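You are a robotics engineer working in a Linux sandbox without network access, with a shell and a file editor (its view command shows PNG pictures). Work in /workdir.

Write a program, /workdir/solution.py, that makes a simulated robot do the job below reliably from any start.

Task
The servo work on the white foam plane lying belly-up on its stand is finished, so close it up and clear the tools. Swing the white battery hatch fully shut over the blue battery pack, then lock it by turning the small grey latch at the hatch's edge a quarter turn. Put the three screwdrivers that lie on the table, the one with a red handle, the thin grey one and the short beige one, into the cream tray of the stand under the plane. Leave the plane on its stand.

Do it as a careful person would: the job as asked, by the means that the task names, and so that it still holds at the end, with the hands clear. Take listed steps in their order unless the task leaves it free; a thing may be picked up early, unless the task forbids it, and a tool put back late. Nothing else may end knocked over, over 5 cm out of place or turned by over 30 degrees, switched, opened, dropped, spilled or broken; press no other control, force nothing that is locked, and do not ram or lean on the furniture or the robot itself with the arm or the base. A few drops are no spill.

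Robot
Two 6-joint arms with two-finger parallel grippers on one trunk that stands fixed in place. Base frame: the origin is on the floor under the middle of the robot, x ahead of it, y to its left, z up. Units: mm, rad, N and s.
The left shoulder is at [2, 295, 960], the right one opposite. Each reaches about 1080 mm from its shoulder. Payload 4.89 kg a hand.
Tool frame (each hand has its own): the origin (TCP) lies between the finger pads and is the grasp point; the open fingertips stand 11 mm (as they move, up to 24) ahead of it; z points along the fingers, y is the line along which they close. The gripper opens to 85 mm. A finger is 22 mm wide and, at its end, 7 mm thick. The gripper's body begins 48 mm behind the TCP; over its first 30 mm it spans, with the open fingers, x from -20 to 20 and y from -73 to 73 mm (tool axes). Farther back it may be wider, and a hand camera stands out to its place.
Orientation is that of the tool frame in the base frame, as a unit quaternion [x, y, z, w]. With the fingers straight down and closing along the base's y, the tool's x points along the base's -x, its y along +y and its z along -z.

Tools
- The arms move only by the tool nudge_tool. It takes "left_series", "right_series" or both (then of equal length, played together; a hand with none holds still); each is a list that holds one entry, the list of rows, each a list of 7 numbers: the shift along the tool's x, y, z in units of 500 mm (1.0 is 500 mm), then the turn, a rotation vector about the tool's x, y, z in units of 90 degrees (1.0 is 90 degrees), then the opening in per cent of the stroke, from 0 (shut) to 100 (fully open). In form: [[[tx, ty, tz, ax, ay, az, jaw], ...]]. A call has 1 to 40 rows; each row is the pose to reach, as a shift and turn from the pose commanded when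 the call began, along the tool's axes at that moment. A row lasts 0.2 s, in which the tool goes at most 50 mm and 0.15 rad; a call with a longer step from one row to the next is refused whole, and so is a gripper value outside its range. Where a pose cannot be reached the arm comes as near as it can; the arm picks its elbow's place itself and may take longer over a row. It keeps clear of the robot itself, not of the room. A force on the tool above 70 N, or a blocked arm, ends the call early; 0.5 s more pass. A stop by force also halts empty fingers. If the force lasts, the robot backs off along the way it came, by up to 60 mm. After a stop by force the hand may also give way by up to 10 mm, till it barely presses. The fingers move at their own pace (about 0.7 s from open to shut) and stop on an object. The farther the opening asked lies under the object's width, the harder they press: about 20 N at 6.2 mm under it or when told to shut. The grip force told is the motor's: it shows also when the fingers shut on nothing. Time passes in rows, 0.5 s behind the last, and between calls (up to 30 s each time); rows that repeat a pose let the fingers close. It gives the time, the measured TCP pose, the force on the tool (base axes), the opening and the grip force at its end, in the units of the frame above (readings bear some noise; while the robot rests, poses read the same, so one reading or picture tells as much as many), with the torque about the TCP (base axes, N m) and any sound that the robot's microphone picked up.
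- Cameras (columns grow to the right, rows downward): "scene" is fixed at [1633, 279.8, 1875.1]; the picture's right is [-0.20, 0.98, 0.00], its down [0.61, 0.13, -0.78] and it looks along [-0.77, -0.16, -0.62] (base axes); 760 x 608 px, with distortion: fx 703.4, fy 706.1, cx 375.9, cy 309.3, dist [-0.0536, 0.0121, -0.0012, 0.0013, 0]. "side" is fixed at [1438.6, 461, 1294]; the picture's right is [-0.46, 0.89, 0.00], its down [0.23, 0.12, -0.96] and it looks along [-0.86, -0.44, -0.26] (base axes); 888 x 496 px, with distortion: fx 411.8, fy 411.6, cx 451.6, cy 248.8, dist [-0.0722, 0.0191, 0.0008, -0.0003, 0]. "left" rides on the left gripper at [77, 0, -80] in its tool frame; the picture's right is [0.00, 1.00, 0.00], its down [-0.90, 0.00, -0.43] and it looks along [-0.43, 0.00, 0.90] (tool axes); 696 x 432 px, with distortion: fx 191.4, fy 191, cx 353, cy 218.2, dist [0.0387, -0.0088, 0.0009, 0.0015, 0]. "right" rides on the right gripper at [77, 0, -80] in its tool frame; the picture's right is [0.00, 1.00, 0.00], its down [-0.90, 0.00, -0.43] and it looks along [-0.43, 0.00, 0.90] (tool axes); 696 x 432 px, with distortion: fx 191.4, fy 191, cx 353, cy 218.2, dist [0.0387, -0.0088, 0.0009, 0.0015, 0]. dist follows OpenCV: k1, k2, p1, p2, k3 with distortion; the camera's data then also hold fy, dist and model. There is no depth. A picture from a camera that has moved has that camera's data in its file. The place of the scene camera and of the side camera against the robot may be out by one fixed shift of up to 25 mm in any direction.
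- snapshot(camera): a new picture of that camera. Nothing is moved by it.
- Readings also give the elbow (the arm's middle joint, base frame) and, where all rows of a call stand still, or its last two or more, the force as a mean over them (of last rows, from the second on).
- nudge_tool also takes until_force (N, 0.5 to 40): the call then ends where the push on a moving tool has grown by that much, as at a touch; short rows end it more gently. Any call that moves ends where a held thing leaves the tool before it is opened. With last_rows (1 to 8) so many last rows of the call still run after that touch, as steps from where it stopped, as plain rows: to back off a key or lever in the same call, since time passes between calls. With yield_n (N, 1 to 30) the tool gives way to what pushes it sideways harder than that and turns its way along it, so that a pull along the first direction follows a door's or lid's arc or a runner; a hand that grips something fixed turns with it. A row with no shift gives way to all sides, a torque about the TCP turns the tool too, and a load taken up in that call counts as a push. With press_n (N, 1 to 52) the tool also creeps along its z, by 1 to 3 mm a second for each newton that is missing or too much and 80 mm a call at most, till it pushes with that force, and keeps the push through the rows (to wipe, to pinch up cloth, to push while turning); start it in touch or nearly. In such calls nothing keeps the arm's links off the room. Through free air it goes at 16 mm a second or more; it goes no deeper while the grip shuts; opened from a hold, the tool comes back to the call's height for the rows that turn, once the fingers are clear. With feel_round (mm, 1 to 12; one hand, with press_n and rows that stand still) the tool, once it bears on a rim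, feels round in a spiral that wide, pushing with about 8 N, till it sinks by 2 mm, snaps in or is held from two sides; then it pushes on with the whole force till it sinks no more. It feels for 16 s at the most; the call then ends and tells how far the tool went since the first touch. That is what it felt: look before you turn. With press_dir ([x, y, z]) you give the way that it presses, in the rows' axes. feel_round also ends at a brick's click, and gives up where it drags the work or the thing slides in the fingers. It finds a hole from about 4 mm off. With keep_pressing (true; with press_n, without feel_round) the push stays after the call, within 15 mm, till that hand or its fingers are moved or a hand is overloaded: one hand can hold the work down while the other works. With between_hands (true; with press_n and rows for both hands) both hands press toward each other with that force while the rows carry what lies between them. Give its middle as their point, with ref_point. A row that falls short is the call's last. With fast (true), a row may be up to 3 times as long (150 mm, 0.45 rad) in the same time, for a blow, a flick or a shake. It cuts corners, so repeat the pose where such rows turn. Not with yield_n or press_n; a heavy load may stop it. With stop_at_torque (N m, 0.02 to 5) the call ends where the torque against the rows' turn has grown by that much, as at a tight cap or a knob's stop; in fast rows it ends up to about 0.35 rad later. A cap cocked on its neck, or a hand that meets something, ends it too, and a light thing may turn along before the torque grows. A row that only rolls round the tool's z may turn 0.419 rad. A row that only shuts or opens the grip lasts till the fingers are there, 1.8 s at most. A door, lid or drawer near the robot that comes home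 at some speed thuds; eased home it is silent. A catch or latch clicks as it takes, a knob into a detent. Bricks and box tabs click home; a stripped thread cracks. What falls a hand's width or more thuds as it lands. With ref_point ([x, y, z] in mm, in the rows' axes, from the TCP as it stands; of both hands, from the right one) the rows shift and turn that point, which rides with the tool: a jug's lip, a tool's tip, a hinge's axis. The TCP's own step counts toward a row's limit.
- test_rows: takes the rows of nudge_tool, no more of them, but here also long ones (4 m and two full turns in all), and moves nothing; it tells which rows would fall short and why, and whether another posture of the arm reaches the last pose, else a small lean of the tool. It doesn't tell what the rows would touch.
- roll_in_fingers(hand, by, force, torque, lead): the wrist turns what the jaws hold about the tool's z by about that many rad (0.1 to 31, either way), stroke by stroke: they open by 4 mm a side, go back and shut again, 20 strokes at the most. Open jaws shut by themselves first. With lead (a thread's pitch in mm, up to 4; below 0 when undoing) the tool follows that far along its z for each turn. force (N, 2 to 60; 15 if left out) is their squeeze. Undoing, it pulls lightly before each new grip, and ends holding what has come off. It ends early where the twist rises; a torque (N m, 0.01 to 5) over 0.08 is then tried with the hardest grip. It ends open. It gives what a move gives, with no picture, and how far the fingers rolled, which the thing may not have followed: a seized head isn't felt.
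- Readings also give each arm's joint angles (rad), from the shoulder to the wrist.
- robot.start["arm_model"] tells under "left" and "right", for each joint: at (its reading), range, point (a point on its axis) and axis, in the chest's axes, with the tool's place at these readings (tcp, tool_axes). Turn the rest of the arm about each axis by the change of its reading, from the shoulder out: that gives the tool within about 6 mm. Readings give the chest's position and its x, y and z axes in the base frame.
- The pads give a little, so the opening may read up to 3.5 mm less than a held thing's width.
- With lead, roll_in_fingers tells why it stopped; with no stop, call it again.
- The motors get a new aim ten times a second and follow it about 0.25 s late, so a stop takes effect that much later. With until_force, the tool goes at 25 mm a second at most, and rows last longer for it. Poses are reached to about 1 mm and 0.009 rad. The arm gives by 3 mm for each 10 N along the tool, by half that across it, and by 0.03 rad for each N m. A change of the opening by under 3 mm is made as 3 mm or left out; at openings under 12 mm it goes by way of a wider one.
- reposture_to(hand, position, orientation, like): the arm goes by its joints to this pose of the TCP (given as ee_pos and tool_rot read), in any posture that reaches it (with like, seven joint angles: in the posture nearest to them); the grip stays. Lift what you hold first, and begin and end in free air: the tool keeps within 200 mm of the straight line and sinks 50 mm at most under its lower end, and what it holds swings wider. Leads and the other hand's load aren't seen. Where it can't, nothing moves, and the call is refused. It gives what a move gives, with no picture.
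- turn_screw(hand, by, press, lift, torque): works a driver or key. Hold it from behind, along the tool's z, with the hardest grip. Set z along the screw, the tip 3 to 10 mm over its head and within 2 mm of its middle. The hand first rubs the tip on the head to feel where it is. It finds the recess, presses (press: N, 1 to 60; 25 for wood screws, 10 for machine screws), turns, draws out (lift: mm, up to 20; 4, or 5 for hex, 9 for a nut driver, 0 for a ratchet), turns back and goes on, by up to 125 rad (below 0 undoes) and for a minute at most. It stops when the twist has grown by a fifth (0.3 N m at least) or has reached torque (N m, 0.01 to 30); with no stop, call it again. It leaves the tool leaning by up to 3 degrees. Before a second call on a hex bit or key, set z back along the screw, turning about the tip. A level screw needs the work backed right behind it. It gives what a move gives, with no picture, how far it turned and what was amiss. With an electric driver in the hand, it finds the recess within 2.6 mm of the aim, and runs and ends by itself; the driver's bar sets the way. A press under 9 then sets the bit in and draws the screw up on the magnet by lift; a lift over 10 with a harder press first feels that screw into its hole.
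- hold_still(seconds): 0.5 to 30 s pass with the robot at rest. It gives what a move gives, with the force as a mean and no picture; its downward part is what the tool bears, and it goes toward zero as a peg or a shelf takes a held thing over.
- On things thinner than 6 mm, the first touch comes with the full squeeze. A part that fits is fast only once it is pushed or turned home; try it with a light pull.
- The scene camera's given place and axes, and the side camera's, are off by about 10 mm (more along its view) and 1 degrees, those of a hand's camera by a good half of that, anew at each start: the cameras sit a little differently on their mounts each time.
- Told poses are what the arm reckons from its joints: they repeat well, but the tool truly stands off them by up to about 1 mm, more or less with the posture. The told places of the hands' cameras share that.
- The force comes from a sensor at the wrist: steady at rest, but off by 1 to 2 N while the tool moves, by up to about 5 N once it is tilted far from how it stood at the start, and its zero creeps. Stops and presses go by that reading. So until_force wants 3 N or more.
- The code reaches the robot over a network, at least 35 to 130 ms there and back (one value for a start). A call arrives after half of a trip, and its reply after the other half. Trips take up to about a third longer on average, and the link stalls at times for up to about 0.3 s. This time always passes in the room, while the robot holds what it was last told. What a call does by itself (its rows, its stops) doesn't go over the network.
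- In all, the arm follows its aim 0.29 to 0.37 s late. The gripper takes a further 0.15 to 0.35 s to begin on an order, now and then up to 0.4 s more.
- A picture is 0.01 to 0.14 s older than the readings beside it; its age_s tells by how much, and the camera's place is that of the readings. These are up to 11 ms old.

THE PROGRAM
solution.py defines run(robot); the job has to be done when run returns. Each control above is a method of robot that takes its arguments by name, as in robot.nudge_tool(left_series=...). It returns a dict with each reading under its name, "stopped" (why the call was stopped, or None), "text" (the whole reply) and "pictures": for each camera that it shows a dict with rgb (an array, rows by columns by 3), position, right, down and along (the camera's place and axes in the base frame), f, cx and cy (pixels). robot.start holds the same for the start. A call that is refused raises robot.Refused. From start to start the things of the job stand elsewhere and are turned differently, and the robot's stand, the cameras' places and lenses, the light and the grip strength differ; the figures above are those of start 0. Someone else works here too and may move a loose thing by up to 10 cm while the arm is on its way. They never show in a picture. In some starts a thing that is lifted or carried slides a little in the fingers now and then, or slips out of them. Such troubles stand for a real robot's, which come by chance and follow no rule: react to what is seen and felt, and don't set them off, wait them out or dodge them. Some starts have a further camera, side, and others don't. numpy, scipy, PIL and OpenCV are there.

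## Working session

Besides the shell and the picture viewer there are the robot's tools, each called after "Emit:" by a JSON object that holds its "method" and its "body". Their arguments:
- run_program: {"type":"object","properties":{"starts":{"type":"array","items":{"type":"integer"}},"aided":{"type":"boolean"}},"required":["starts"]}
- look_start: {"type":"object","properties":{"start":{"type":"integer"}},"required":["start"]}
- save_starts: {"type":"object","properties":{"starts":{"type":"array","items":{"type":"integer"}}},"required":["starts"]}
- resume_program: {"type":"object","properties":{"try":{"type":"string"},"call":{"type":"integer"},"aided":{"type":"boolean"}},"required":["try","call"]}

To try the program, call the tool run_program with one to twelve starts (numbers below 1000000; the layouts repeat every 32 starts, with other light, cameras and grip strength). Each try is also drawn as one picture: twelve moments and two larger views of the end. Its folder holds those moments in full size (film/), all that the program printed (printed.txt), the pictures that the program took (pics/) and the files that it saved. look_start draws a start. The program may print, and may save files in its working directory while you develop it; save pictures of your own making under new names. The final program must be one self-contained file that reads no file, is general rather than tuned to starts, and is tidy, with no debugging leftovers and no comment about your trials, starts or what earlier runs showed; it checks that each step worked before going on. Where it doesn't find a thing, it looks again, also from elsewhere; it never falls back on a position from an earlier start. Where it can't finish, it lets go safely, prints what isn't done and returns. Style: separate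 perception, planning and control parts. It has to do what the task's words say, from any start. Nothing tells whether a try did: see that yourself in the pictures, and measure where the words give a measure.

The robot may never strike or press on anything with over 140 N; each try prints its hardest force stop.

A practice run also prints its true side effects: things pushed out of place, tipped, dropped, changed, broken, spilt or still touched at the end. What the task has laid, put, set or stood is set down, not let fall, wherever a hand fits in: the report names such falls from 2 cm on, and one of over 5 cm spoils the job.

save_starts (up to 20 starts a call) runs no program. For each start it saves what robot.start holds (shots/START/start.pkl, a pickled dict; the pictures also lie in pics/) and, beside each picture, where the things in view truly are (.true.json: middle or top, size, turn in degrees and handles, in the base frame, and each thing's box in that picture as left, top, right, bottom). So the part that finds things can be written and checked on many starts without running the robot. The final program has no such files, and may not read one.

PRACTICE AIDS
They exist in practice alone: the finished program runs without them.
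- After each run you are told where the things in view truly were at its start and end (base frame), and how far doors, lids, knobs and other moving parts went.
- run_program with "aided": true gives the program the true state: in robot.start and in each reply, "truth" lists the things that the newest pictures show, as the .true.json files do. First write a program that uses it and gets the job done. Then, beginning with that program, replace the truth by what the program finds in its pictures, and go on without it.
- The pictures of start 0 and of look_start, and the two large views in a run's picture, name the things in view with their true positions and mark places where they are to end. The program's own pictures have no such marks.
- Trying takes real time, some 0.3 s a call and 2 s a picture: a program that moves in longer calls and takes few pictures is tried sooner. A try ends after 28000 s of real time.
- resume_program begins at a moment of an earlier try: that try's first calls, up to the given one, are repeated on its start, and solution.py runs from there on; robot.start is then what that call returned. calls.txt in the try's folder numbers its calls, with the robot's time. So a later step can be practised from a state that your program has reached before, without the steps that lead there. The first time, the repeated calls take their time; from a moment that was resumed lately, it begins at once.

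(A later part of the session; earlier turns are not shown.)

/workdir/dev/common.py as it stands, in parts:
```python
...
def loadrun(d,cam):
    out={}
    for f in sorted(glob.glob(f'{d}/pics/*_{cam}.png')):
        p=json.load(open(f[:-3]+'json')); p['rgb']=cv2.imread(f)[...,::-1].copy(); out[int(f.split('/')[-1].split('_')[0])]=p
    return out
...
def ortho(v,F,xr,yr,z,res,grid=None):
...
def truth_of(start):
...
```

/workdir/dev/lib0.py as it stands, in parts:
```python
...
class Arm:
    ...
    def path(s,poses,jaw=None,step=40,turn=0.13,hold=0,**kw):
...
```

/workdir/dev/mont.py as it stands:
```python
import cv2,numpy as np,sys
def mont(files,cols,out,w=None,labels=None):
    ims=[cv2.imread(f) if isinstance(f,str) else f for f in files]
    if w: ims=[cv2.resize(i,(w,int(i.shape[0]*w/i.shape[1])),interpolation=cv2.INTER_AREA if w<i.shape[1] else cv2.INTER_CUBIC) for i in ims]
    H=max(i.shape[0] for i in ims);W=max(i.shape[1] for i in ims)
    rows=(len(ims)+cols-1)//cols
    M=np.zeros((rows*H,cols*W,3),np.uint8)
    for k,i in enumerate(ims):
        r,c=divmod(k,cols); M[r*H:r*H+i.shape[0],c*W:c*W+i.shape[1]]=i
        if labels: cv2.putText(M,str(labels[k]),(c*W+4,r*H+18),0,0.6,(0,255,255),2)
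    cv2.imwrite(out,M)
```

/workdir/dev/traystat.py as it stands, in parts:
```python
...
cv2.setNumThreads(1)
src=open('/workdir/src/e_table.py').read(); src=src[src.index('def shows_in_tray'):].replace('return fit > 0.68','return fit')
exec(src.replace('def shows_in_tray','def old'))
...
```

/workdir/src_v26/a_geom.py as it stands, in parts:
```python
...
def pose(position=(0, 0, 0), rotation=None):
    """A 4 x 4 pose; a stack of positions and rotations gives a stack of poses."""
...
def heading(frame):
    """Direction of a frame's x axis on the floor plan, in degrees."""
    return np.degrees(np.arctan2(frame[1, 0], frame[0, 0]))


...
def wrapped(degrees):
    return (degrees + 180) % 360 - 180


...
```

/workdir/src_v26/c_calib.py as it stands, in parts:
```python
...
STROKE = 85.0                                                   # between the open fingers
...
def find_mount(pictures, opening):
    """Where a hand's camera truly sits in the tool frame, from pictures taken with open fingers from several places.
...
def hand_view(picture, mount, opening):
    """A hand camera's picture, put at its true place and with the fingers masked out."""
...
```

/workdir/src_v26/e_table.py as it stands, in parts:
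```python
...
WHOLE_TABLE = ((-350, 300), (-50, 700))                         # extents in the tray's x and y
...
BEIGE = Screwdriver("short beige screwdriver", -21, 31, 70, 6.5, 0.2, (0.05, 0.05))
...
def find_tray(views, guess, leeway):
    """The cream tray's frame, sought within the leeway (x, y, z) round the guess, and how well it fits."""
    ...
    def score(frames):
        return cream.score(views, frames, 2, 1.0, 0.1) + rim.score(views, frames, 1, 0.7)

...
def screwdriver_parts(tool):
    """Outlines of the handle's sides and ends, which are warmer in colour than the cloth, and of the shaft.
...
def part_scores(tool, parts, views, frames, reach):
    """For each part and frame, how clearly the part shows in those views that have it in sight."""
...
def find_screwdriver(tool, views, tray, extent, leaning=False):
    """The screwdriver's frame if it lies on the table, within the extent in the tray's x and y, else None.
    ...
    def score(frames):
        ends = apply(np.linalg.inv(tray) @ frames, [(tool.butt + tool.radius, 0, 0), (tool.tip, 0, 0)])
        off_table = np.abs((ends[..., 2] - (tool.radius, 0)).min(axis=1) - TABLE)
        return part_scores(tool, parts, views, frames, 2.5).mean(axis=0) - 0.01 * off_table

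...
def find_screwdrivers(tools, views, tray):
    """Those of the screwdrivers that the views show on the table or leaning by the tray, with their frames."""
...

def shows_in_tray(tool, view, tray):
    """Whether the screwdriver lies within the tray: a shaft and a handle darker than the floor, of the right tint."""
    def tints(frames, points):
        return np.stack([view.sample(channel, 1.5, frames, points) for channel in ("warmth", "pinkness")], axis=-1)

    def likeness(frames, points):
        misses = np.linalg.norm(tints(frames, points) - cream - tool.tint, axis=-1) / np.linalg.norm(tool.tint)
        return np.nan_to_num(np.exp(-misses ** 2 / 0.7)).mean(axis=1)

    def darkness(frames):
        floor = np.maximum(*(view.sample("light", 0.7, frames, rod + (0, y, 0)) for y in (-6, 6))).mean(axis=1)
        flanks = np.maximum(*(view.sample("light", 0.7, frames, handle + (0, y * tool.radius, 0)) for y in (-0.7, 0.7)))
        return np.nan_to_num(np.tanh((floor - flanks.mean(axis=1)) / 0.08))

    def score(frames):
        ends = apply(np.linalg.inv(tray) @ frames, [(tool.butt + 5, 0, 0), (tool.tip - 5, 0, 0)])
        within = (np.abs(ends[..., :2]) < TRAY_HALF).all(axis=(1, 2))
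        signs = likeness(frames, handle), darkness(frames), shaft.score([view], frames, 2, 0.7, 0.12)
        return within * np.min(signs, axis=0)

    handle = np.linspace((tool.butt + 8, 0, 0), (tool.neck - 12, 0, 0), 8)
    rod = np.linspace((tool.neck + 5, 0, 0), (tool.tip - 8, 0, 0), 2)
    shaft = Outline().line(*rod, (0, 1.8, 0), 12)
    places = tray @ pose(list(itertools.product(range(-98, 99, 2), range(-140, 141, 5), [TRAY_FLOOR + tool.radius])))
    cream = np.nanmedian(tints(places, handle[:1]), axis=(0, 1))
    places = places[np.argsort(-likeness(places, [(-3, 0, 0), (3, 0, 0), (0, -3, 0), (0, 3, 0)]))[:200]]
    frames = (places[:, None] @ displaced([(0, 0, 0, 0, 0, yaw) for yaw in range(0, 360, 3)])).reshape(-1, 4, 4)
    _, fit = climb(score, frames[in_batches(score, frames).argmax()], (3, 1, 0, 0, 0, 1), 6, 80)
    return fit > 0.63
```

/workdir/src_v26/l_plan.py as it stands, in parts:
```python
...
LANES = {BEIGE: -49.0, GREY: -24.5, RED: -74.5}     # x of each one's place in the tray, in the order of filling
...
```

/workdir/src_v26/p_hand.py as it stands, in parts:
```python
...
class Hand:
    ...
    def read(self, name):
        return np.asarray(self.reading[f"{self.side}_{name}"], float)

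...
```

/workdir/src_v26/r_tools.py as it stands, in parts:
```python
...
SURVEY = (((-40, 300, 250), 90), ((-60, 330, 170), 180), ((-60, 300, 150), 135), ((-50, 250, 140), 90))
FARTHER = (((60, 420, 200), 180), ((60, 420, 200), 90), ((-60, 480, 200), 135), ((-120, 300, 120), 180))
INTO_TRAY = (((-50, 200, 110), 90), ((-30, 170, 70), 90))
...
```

View /workdir/out/m2190.png

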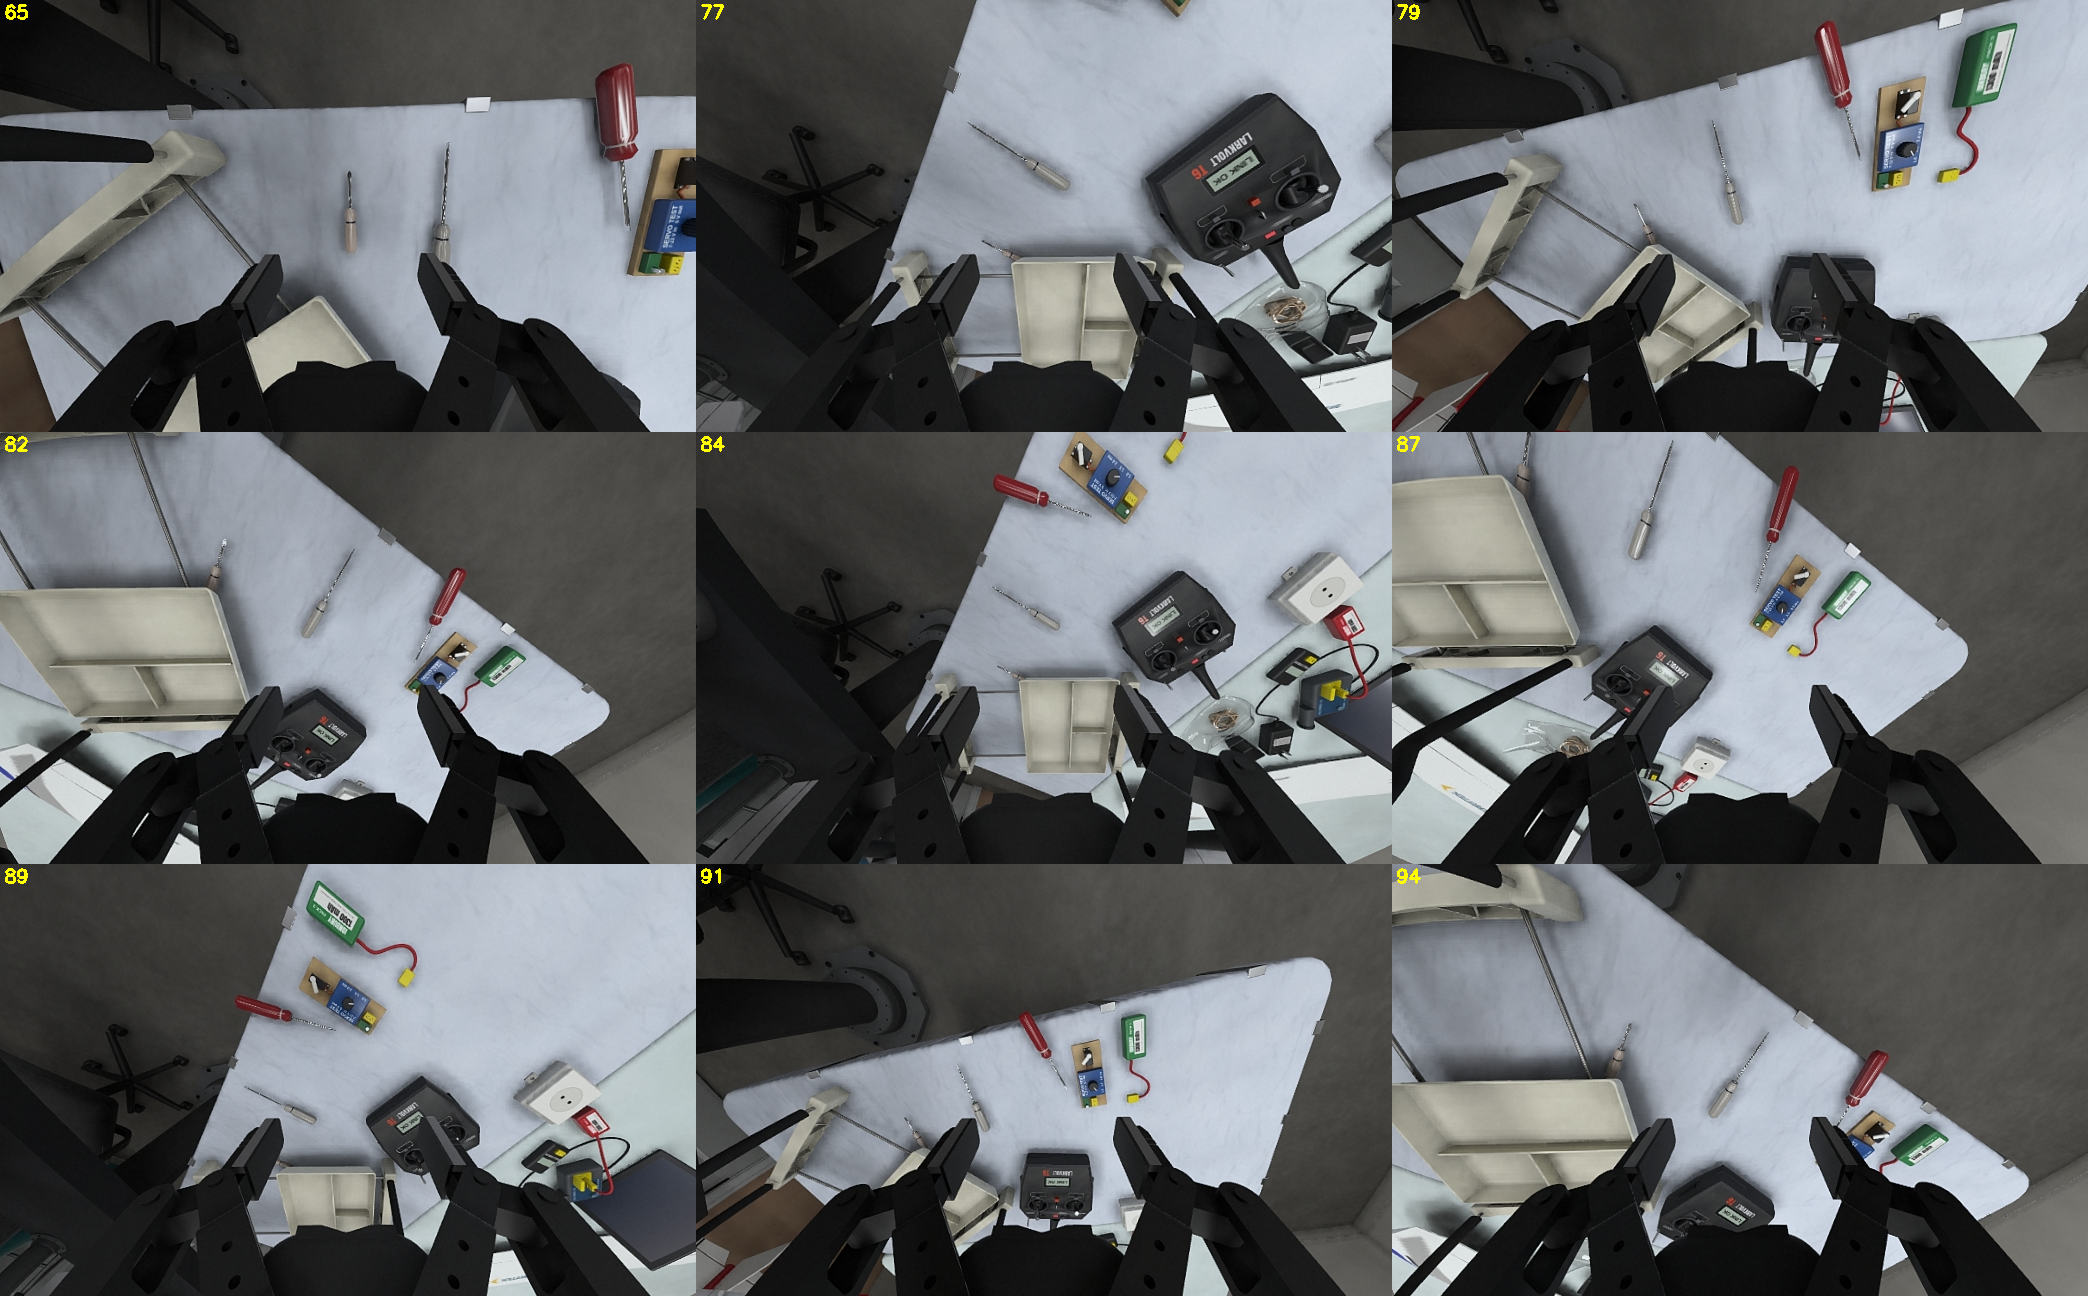

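View /workdir/out/m2365.png

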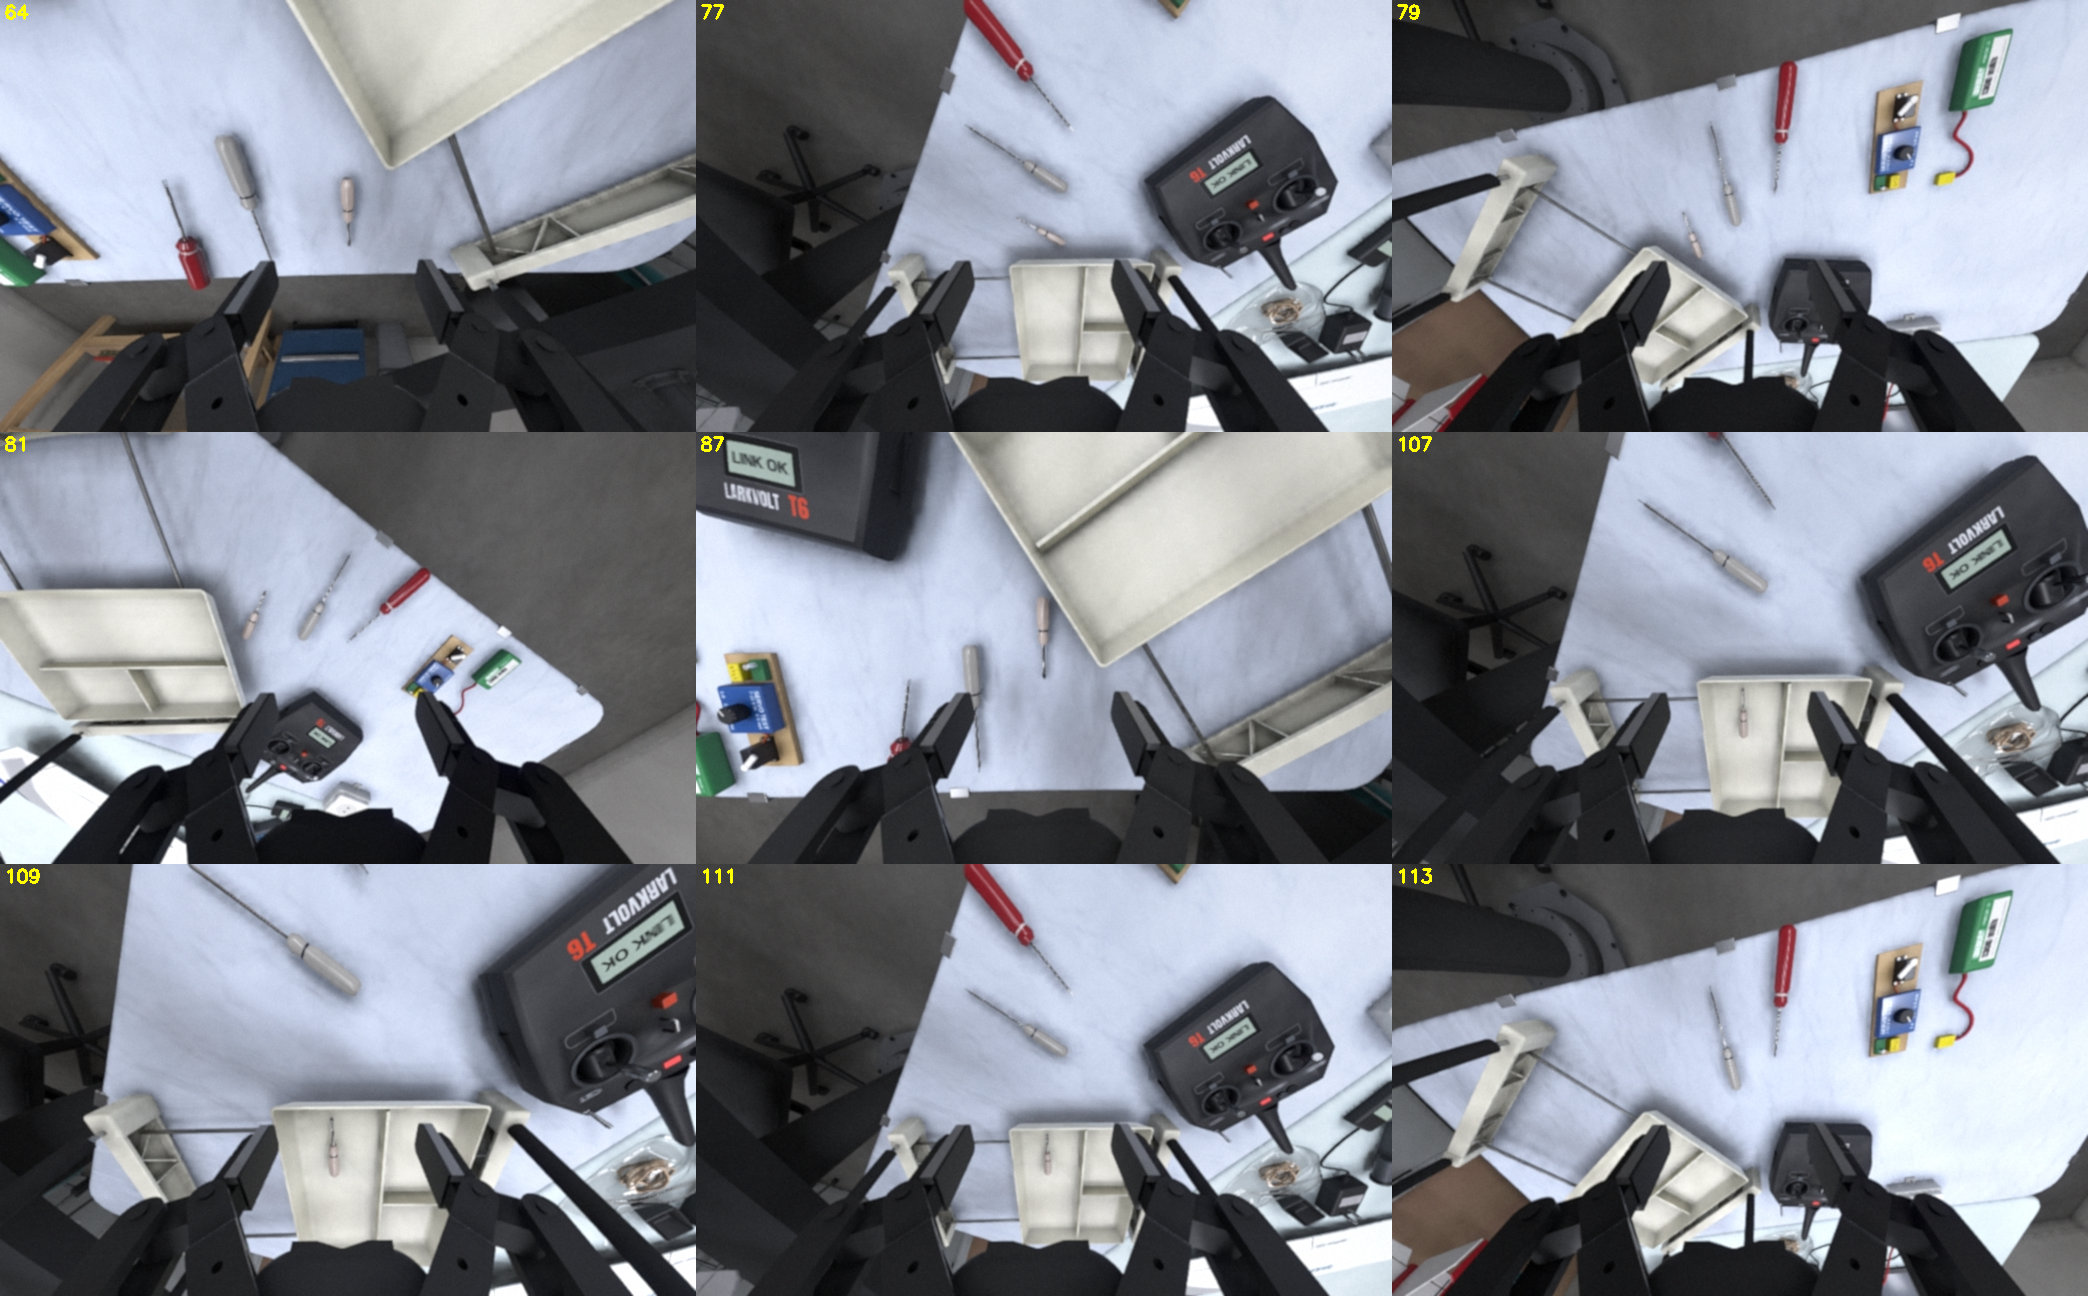

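```bash
cd /workdir; cat dev/traystat.py; cat > dev/c2365.py <<'E'
from common import *
import common
d='/workdir/runs/026_start2365'
pics=loadrun(d,'left'); ks=sorted(pics)[1:]
m,_=find_mount([pics[k] for k in ks[:4]],STROKE)
V={k:hand_view(pics[k],m,STROKE) for k in ks}
tr=truth_of(2365); T,fit=find_tray([V[k] for k in ks[:4]],tr['tray'],(18,18,10)); print(T[:3,3],fit)
src=open('/workdir/src/e_table.py').read()
src=src[src.index('def shows_in_tray'):].replace('_, fit = climb','F, fit = climb').replace('return fit > 0.63',"f=F[None]; return round(fit,2),(np.linalg.inv(tray)@F)[:2,3].round(),round(heading(F)),likeness(f,handle),darkness(f),shaft.score([view], f, 2, 0.7, 0.12),np.nanmean(tints(f,handle)[0],0)-cream")
exec(src,common.__dict__)
np.set_printoptions(precision=3)
for k in (107,109,127,151,153,171): print(k,*common.shows_in_tray(BEIGE,V[k],T))
for t,f in find_screwdrivers(LANES,[V[k] for k in (111,113,115,118)],T).items(): print(t.name,(np.linalg.inv(T)@f)[:3,3],heading(f),f[2,0])
for t,f in find_screwdrivers(LANES,[V[k] for k in (120,123,125,127)],T).items(): print(t.name,(np.linalg.inv(T)@f)[:3,3],heading(f),f[2,0])
E
python3 dev/c2365.py
```

```text
import os; os.environ['OMP_NUM_THREADS']='1'
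exec(open('/workdir/dev/common.py').read())
from multiprocessing import Pool
import inspect
cv2.setNumThreads(1)
src=open('/workdir/src/e_table.py').read(); src=src[src.index('def shows_in_tray'):].replace('return fit > 0.68','return fit')
exec(src.replace('def shows_in_tray','def old'))
exec(src.replace('def shows_in_tray','def new').replace('Outline().line(*rod, (0, 1.8, 0), 12)','Outline("streaks").line(*rod, (0, 2.2, 0), 12, -1)').replace('shaft.score([view], frames, 2, 0.7, 0.12)','shaft.score([view], frames, 3, 0.8, 0.05)'))
def one(d):
    start=int(d.split('start')[1]); T=truth_of(start)
    P=loadrun(d,'left'); L=[P[k] for k in sorted(P)[1:]]
    if not L: return []
    m,f=find_mount(L[:4],85.); V=[hand_view(p,m,85.) for p in L]
    tray,ft=find_tray(V[:4],T['tray'],(12,12,10))
    out=[]; n=0
    for v in V:
        tcp=(np.linalg.inv(tray)@v.pose@np.linalg.inv(m))[:3,3]
        first=np.linalg.norm(tcp-INTO_TRAY[0][0])<12; second=np.linalg.norm(tcp-INTO_TRAY[1][0])<12
        n+=first
        if first or second or v is V[3]:
            for i,t in enumerate(LANES): out.append((d[5:],i,i<n,old(t,v,tray),new(t,v,tray)))
    return out
if __name__=='__main__':
    ds=sorted(sum([glob.glob(a) for a in sys.argv[1:]],[]))
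    with Pool(2) as p: R=sum(p.map(one,ds),[])
    for i in range(3):
        for k in (3,4):
            pos=sorted((round(r[k],2),r[0]) for r in R if r[1]==i and r[2]); neg=sorted((round(r[k],2),r[0]) for r in R if r[1]==i and not r[2])
            print(i,'old' if k==3 else 'new',len(pos),pos[:5],'\n      neg',len(neg),neg[-4:])
[739.08 -71.13 813.13] 0.6167422533035278
107 0.51 [-48.  64.] 79 [0.881] [0.536] [0.513] [0.036 0.062]
109 0.61 [-50.  70.] 77 [0.759] [0.615] [0.616] [0.028 0.062]
127 0.57 [-48.  58.] 80 [0.888] [0.794] [0.566] [0.044 0.068]
151 0.44 [-42.  66.] -86 [0.445] [0.931] [0.443] [0.004 0.022]
153 0.0 [-26. 140.] -12 [0.032] [0.] [0.] [0.    0.002]
171 0.5 [-90.  41.] -94 [0.503] [0.609] [0.502] [0.018 0.027]
red screwdriver [-95.423 413.408 -44.5  ] -59.10395097526897 0.0
thin grey screwdriver [-47.99 266.69 -46.2 ] 134.75104090109275 0.0
red screwdriver [-95.446 412.899 -44.5  ] -58.63464658165693 0.0
thin grey screwdriver [-48.771 266.949 -46.2  ] 134.44631091787826 0.0
short beige screwdriver [290.174 145.873 -48.   ] -58.248724625022234 0.0
```

```bash
cd /workdir; cat > dev/cache.py <<'E'
"""Caches, per run, the left camera's mount and the tray."""
import os; os.environ['OMP_NUM_THREADS']='1'
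exec(open('/workdir/dev/common.py').read())
cv2.setNumThreads(1)
def left_views(d):
    f='/workdir/out/cache_'+os.path.basename(d.rstrip('/'))+'.pkl'
    P=loadrun(d,'left'); ks=sorted(P)[1:]
    if len(ks)<4: return None,None,None
    if not os.path.exists(f):
        m,_=find_mount([P[k] for k in ks[:4]],85.)
        tray,ft=find_tray([hand_view(P[k],m,85.) for k in ks[:4]],truth_of(int(d.rstrip('/').split('start')[1]))['tray'],(12,12,10))
        pickle.dump((m,tray),open(f,'wb'))
    m,tray=pickle.load(open(f,'rb'))
    return {k:hand_view(P[k],m,85.) for k in ks},m,tray
def tcp_of(v,m,tray): return np.linalg.inv(tray)@v.pose@np.linalg.inv(m)
def which(v,m,tray):
    t=tcp_of(v,m,tray)
    for name,places in (('S',SURVEY),('F',FARTHER),('I',INTO_TRAY)):
        for i,(p,yaw) in enumerate(places):
            if np.linalg.norm(t[:3,3]-p)<14 and abs(wrapped(heading(t)-yaw))<6: return name+str(i)
    return 'H'
def _one(d):
    V,m,tray=left_views(d)
    return d,V and ' '.join(which(v,m,tray) for v in V.values())
if __name__=='__main__':
    from multiprocessing import Pool
    ds=sorted(sum([glob.glob(a) for a in sys.argv[1:]],[]))
    with Pool(2) as p:
        for r in p.imap(_one,ds): print(*r)
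E
time python3 dev/cache.py 'runs/01[679]_*' 'runs/022_*' 'runs/026_*' | sed 's/S0 S1 S2 S3/SURV/g; s/S3 S2 S1 S0/RSURV/g; s/F0 F1 F2 F3/FAR/g; s/runs.//'
```

```text
016_start49 SURV H H H H I0 H H H H I0 H H H H I0 RSURV
016_start50 SURV H H H H I0 H H H H I0 H H H H I0 RSURV
016_start51 SURV H H H H I0 H H H H I0 H H H H I0 RSURV
016_start52 SURV H H H H I0 H H H H I0 H H H H I0 RSURV
016_start53 SURV H H H H I0 H H H H I0 H H H H I0 RSURV
016_start54 SURV H H H H I0 H H H H I0 H H H H I0 RSURV
016_start56 SURV H H H H I0 H H H H I0 H H H H I0 RSURV
016_start57 SURV H RSURV H H H H I0 H H H H I0 H H H H I0 RSURV
016_start59 SURV H H H H I0 H H H H I0 H H H H I0 RSURV
016_start61 SURV H H H H I0 H H H H I0 H H H H I0 RSURV
016_start62 SURV H H H H I0 H H H H I0 H H H H I0 RSURV
016_start63 SURV H H H H I0 H H H H I0 H H H H I0 RSURV
017_start131 SURV H I0 H I0 H I0 RSURV
017_start166 SURV H I0 H I0 H I0 RSURV
017_start201 SURV H I0 H I0 H I0 RSURV
017_start236 SURV H I0 H I0 H I0 RSURV
017_start271 None
017_start306 SURV H I0 H I0 H I0 RSURV
017_start341 SURV H I0 H I0 H I0 RSURV
017_start376 S0 H S2 S3 H RSURV H I0 H I0 H I0 RSURV
017_start411 SURV H I0 H I0 H I0 RSURV
017_start446 SURV H I0 H I0 H I0 RSURV
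017_start481 SURV H I0 H I0 H I0 RSURV
017_start96 SURV H RSURV H I0 I1 H I0 H I0 RSURV
019_start527 SURV H RSURV H I0 H I0 H I0 RSURV
019_start546 SURV H I0 H I0 H I0 RSURV
019_start581 SURV H I0 H I0 H I0 RSURV
019_start616 SURV H I0 H RSURV FAR I0 H RSURV H I0 RSURV H RSURV H I0 RSURV
019_start651 SURV H I0 H I0 H I0 RSURV
019_start690 SURV H I0 H I0 H I0 RSURV
019_start725 SURV H RSURV H I0 H I0 H I0 RSURV
019_start760 SURV H I0 H I0 H I0 RSURV
019_start795 SURV H I0 H I0 H I0 RSURV
019_start830 SURV H I0 H I0 H I0 RSURV
019_start833 S0 H S2 S3 H I0 H I0 H I0 RSURV
019_start877 SURV H I0 H I0 H I0 RSURV
022_start1007 SURV H I0 H I0 H I0 RSURV
022_start1028 SURV H I0 H I0 H I0 RSURV
022_start1063 S0 H S2 S3 H RSURV H I0 H I0 H I0 RSURV
022_start1098 SURV H I0 H I0 H I0 RSURV
022_start1133 SURV H I0 H RSURV H I0 H I0 RSURV
022_start1168 SURV H I0 H I0 H I0 RSURV
022_start1203 SURV H I0 H I0 H RSURV H I0 RSURV
022_start1238 SURV H I0 H I0 H I0 RSURV
022_start1273 SURV H I0 H I0 H I0 RSURV
022_start1308 SURV H I0 H I0 H I0 RSURV
022_start1343 SURV H I0 H I0 H I0 RSURV
022_start1359 SURV H I0 H I0 H RSURV H I0 RSURV
026_start2016 SURV H RSURV H I0 H I0 H I0 RSURV
026_start2051 SURV H RSURV H I0 H I0 H I0 RSURV
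026_start2086 SURV H I0 H I0 H I0 RSURV
026_start2121 SURV H I0 H RSURV H I0 H I0 RSURV
026_start2156 SURV H I0 H RSURV H I0 H I0 RSURV
026_start2190 SURV H RSURV FAR I0 I1 H I0 H I0 RSURV H RSURV FAR I0 RSURV
026_start2225 SURV H I0 H I0 H I0 RSURV
026_start2260 SURV H I0 H I0 H I0 RSURV
026_start2295 SURV H I0 H I0 H I0 RSURV
026_start2330 SURV H I0 H I0 H I0 RSURV
026_start2365 SURV H RSURV H I0 I1 RSURV FAR H I0 H I0 RSURV
026_start2398 SURV H I0 H I0 H I0 RSURV
real	1m31.378s
user	2m36.124s
sys	0m17.109s
```

```bash
cd /workdir; cat > dev/traystat2.py <<'E'
exec(open('/workdir/dev/cache.py').read().split("def _one")[0])
from multiprocessing import Pool
src=open('/workdir/src/e_table.py').read(); src=src[src.index('def shows_in_tray'):]
src=src.replace('_, fit = climb','F, fit = climb').replace('return fit > 0.63','return fit,likeness(F[None],handle)[0],darkness(F[None])[0],shaft.score([view],F[None],2,0.7,0.12)[0]')
VAR={'old':src,
 'full08':src.replace('shaft.score([view], frames, 2, 0.7, 0.12)','shaft.score([view], frames, 2, 0.7, 0.08)').replace('/ 0.08))','/ 0.05))'),
 'gm':src.replace('np.min(signs, axis=0)','np.cbrt(np.prod(np.maximum(signs, 0), axis=0))'),
 'wide':src.replace('shaft.score([view], frames, 2, 0.7, 0.12)','shaft.score([view], frames, 2.5, 0.7, 0.08)').replace('(0, 1.8, 0)','(0, 2.2, 0)').replace('/ 0.08))','/ 0.05))').replace('/ 0.7)).mean','/ 0.5)).mean')}
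FN={}
for k,s in VAR.items(): exec(s); FN[k]=shows_in_tray
def one(d):
    V,m,tray=left_views(d)
    if not V or '616' in d: return []
    out=[]; n=0; last=None
    for j,(k,v) in enumerate(V.items()):
        w=which(v,m,tray); n+=(w=='I0' and last=='H'); last=w
        inside=[0,1,2][:n] if '2190' not in d else [1,2][:n]
        if w[0]=='I' or j==3:
            for i,t in enumerate(LANES): out.append((d[9:]+':%d'%k,i,i in inside,inside[-1:]==[i],{a:f(t,v,tray) for a,f in FN.items()}))
    return out
if __name__=='__main__':
    ds=sorted(sum([glob.glob(a) for a in sys.argv[1:]],[]))
    with Pool(2) as p: R=sum(p.map(one,ds,1),[])
    pickle.dump(R,open('/tmp/traystat2.pkl','wb'))
    for i in range(3):
        for a in VAR:
            pos=sorted((round(r[4][a][0],2),r[0]) for r in R if r[1]==i and r[3]); neg=sorted((round(r[4][a][0],2),r[0]) for r in R if r[1]==i and not r[2])
            print(i,a,len(pos),pos[:4],'\n      neg',len(neg),neg[-4:])
E
time python3 dev/traystat2.py 'runs/01[679]_*' 'runs/022_*' 'runs/026_*'
```

```text
0 old 59 [(0.51, 'start2365:107'), (0.61, 'start2365:109'), (0.65, 'start1063:105'), (0.67, 'start96:105')] 
      neg 63 [(0.46, 'start49:58'), (0.5, 'start1028:61'), (0.5, 'start2190:144'), (0.51, 'start2051:62')]
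0 full08 59 [(0.65, 'start2365:107'), (0.74, 'start1063:105'), (0.77, 'start96:105'), (0.81, 'start2365:109')] 
      neg 63 [(0.46, 'start49:58'), (0.51, 'start2051:62'), (0.51, 'start2190:144'), (0.52, 'start1028:61')]
0 gm 59 [(0.7, 'start2365:107'), (0.73, 'start2365:109'), (0.75, 'start1063:105'), (0.75, 'start96:105')] 
      neg 63 [(0.67, 'start1028:61'), (0.68, 'start2190:175'), (0.69, 'start2051:62'), (0.71, 'start2190:144')]
0 wide 59 [(0.73, 'start2365:107'), (0.75, 'start96:105'), (0.78, 'start2365:109'), (0.8, 'start1063:105')] 
      neg 63 [(0.39, 'start2051:62'), (0.4, 'start1028:61'), (0.44, 'start2190:175'), (0.5, 'start2190:144')]
1 old 58 [(0.72, 'start52:110'), (0.76, 'start1133:128'), (0.79, 'start2365:151'), (0.79, 'start54:110')] 
      neg 119 [(0.51, 'start376:105'), (0.51, 'start833:82'), (0.54, 'start341:84'), (0.55, 'start2190:99')]
1 full08 58 [(0.85, 'start1273:106'), (0.86, 'start52:110'), (0.88, 'start1133:128'), (0.88, 'start62:111')] 
      neg 119 [(0.55, 'start2190:97'), (0.56, 'start376:105'), (0.56, 'start833:82'), (0.58, 'start341:84')]
1 gm 58 [(0.85, 'start52:110'), (0.89, 'start51:112'), (0.89, 'start54:110'), (0.9, 'start1133:128')] 
      neg 119 [(0.63, 'start833:82'), (0.64, 'start2190:97'), (0.66, 'start341:84'), (0.69, 'start2190:99')]
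1 wide 58 [(0.79, 'start1273:106'), (0.83, 'start62:111'), (0.86, 'start96:130'), (0.87, 'start1308:106')] 
      neg 119 [(0.53, 'start341:84'), (0.56, 'start1343:61'), (0.56, 'start833:82'), (0.61, 'start2190:99')]
2 old 59 [(0.75, 'start1133:149'), (0.77, 'start830:128'), (0.78, 'start2121:145'), (0.79, 'start2398:129')] 
      neg 177 [(0.28, 'start833:104'), (0.28, 'start877:106'), (0.28, 'start877:85'), (0.29, 'start833:82')]
2 full08 59 [(0.89, 'start1133:149'), (0.9, 'start830:128'), (0.91, 'start2121:145'), (0.91, 'start2365:171')] 
      neg 177 [(0.28, 'start833:104'), (0.28, 'start877:106'), (0.28, 'start877:85'), (0.29, 'start833:82')]
2 gm 59 [(0.89, 'start1133:149'), (0.89, 'start830:128'), (0.9, 'start2121:145'), (0.9, 'start2365:171')] 
      neg 177 [(0.61, 'start725:129'), (0.62, 'start2190:122'), (0.62, 'start877:106'), (0.62, 'start96:130')]
2 wide 59 [(0.9, 'start2365:171'), (0.9, 'start54:135'), (0.9, 'start63:134'), (0.9, 'start830:128')] 
      neg 177 [(0.17, 'start833:104'), (0.17, 'start877:106'), (0.17, 'start877:85'), (0.18, 'start833:82')]
real	7m14.864s
user	12m44.359s
sys	1m18.414s
```

```bash
cd /workdir; python3 - <<'E'
s=open('src/e_table.py').read()
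s=s.replace('shaft.score([view], frames, 2, 0.7, 0.12)','shaft.score([view], frames, 2.5, 0.7, 0.08)').replace('(0, 1.8, 0), 12)','(0, 2.2, 0), 12)').replace('/ 0.08))','/ 0.05))').replace('/ 0.7)).mean','/ 0.5)).mean').replace('return fit > 0.63','return fit > 0.66')
open('src/e_table.py','w').write(s)
E
diff src/e_table.py src_v26/e_table.py; cat > dev/fp.py <<'E'
exec(open('/workdir/dev/cache.py').read().split("def _one")[0])
V,m,T=left_views('runs/026_start2365'); vs=[V[k] for k in (120,123,125,127)]
f=find_screwdriver(BEIGE,vs,T,WHOLE_TABLE); np.set_printoptions(precision=2)
print(part_scores(BEIGE,screwdriver_parts(BEIGE),vs,f[None],3)[:,0])
mont([ortho(v,f,(-80,120),(-70,70),0,0.4) for v in vs],2,'out/fp.png')
E
python3 dev/fp.py
```

```text
161c161
<         return np.nan_to_num(np.exp(-misses ** 2 / 0.5)).mean(axis=1)
---
>         return np.nan_to_num(np.exp(-misses ** 2 / 0.7)).mean(axis=1)
166c166
<         return np.nan_to_num(np.tanh((floor - flanks.mean(axis=1)) / 0.05))
---
>         return np.nan_to_num(np.tanh((floor - flanks.mean(axis=1)) / 0.08))
171c171
<         signs = likeness(frames, handle), darkness(frames), shaft.score([view], frames, 2.5, 0.7, 0.08)
---
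>         signs = likeness(frames, handle), darkness(frames), shaft.score([view], frames, 2, 0.7, 0.12)
176c176
<     shaft = Outline().line(*rod, (0, 2.2, 0), 12)
---
>     shaft = Outline().line(*rod, (0, 1.8, 0), 12)
182c182
<     return fit > 0.66
---
>     return fit > 0.63
[0.53 0.58 0.49 0.45 0.76 0.76]
```

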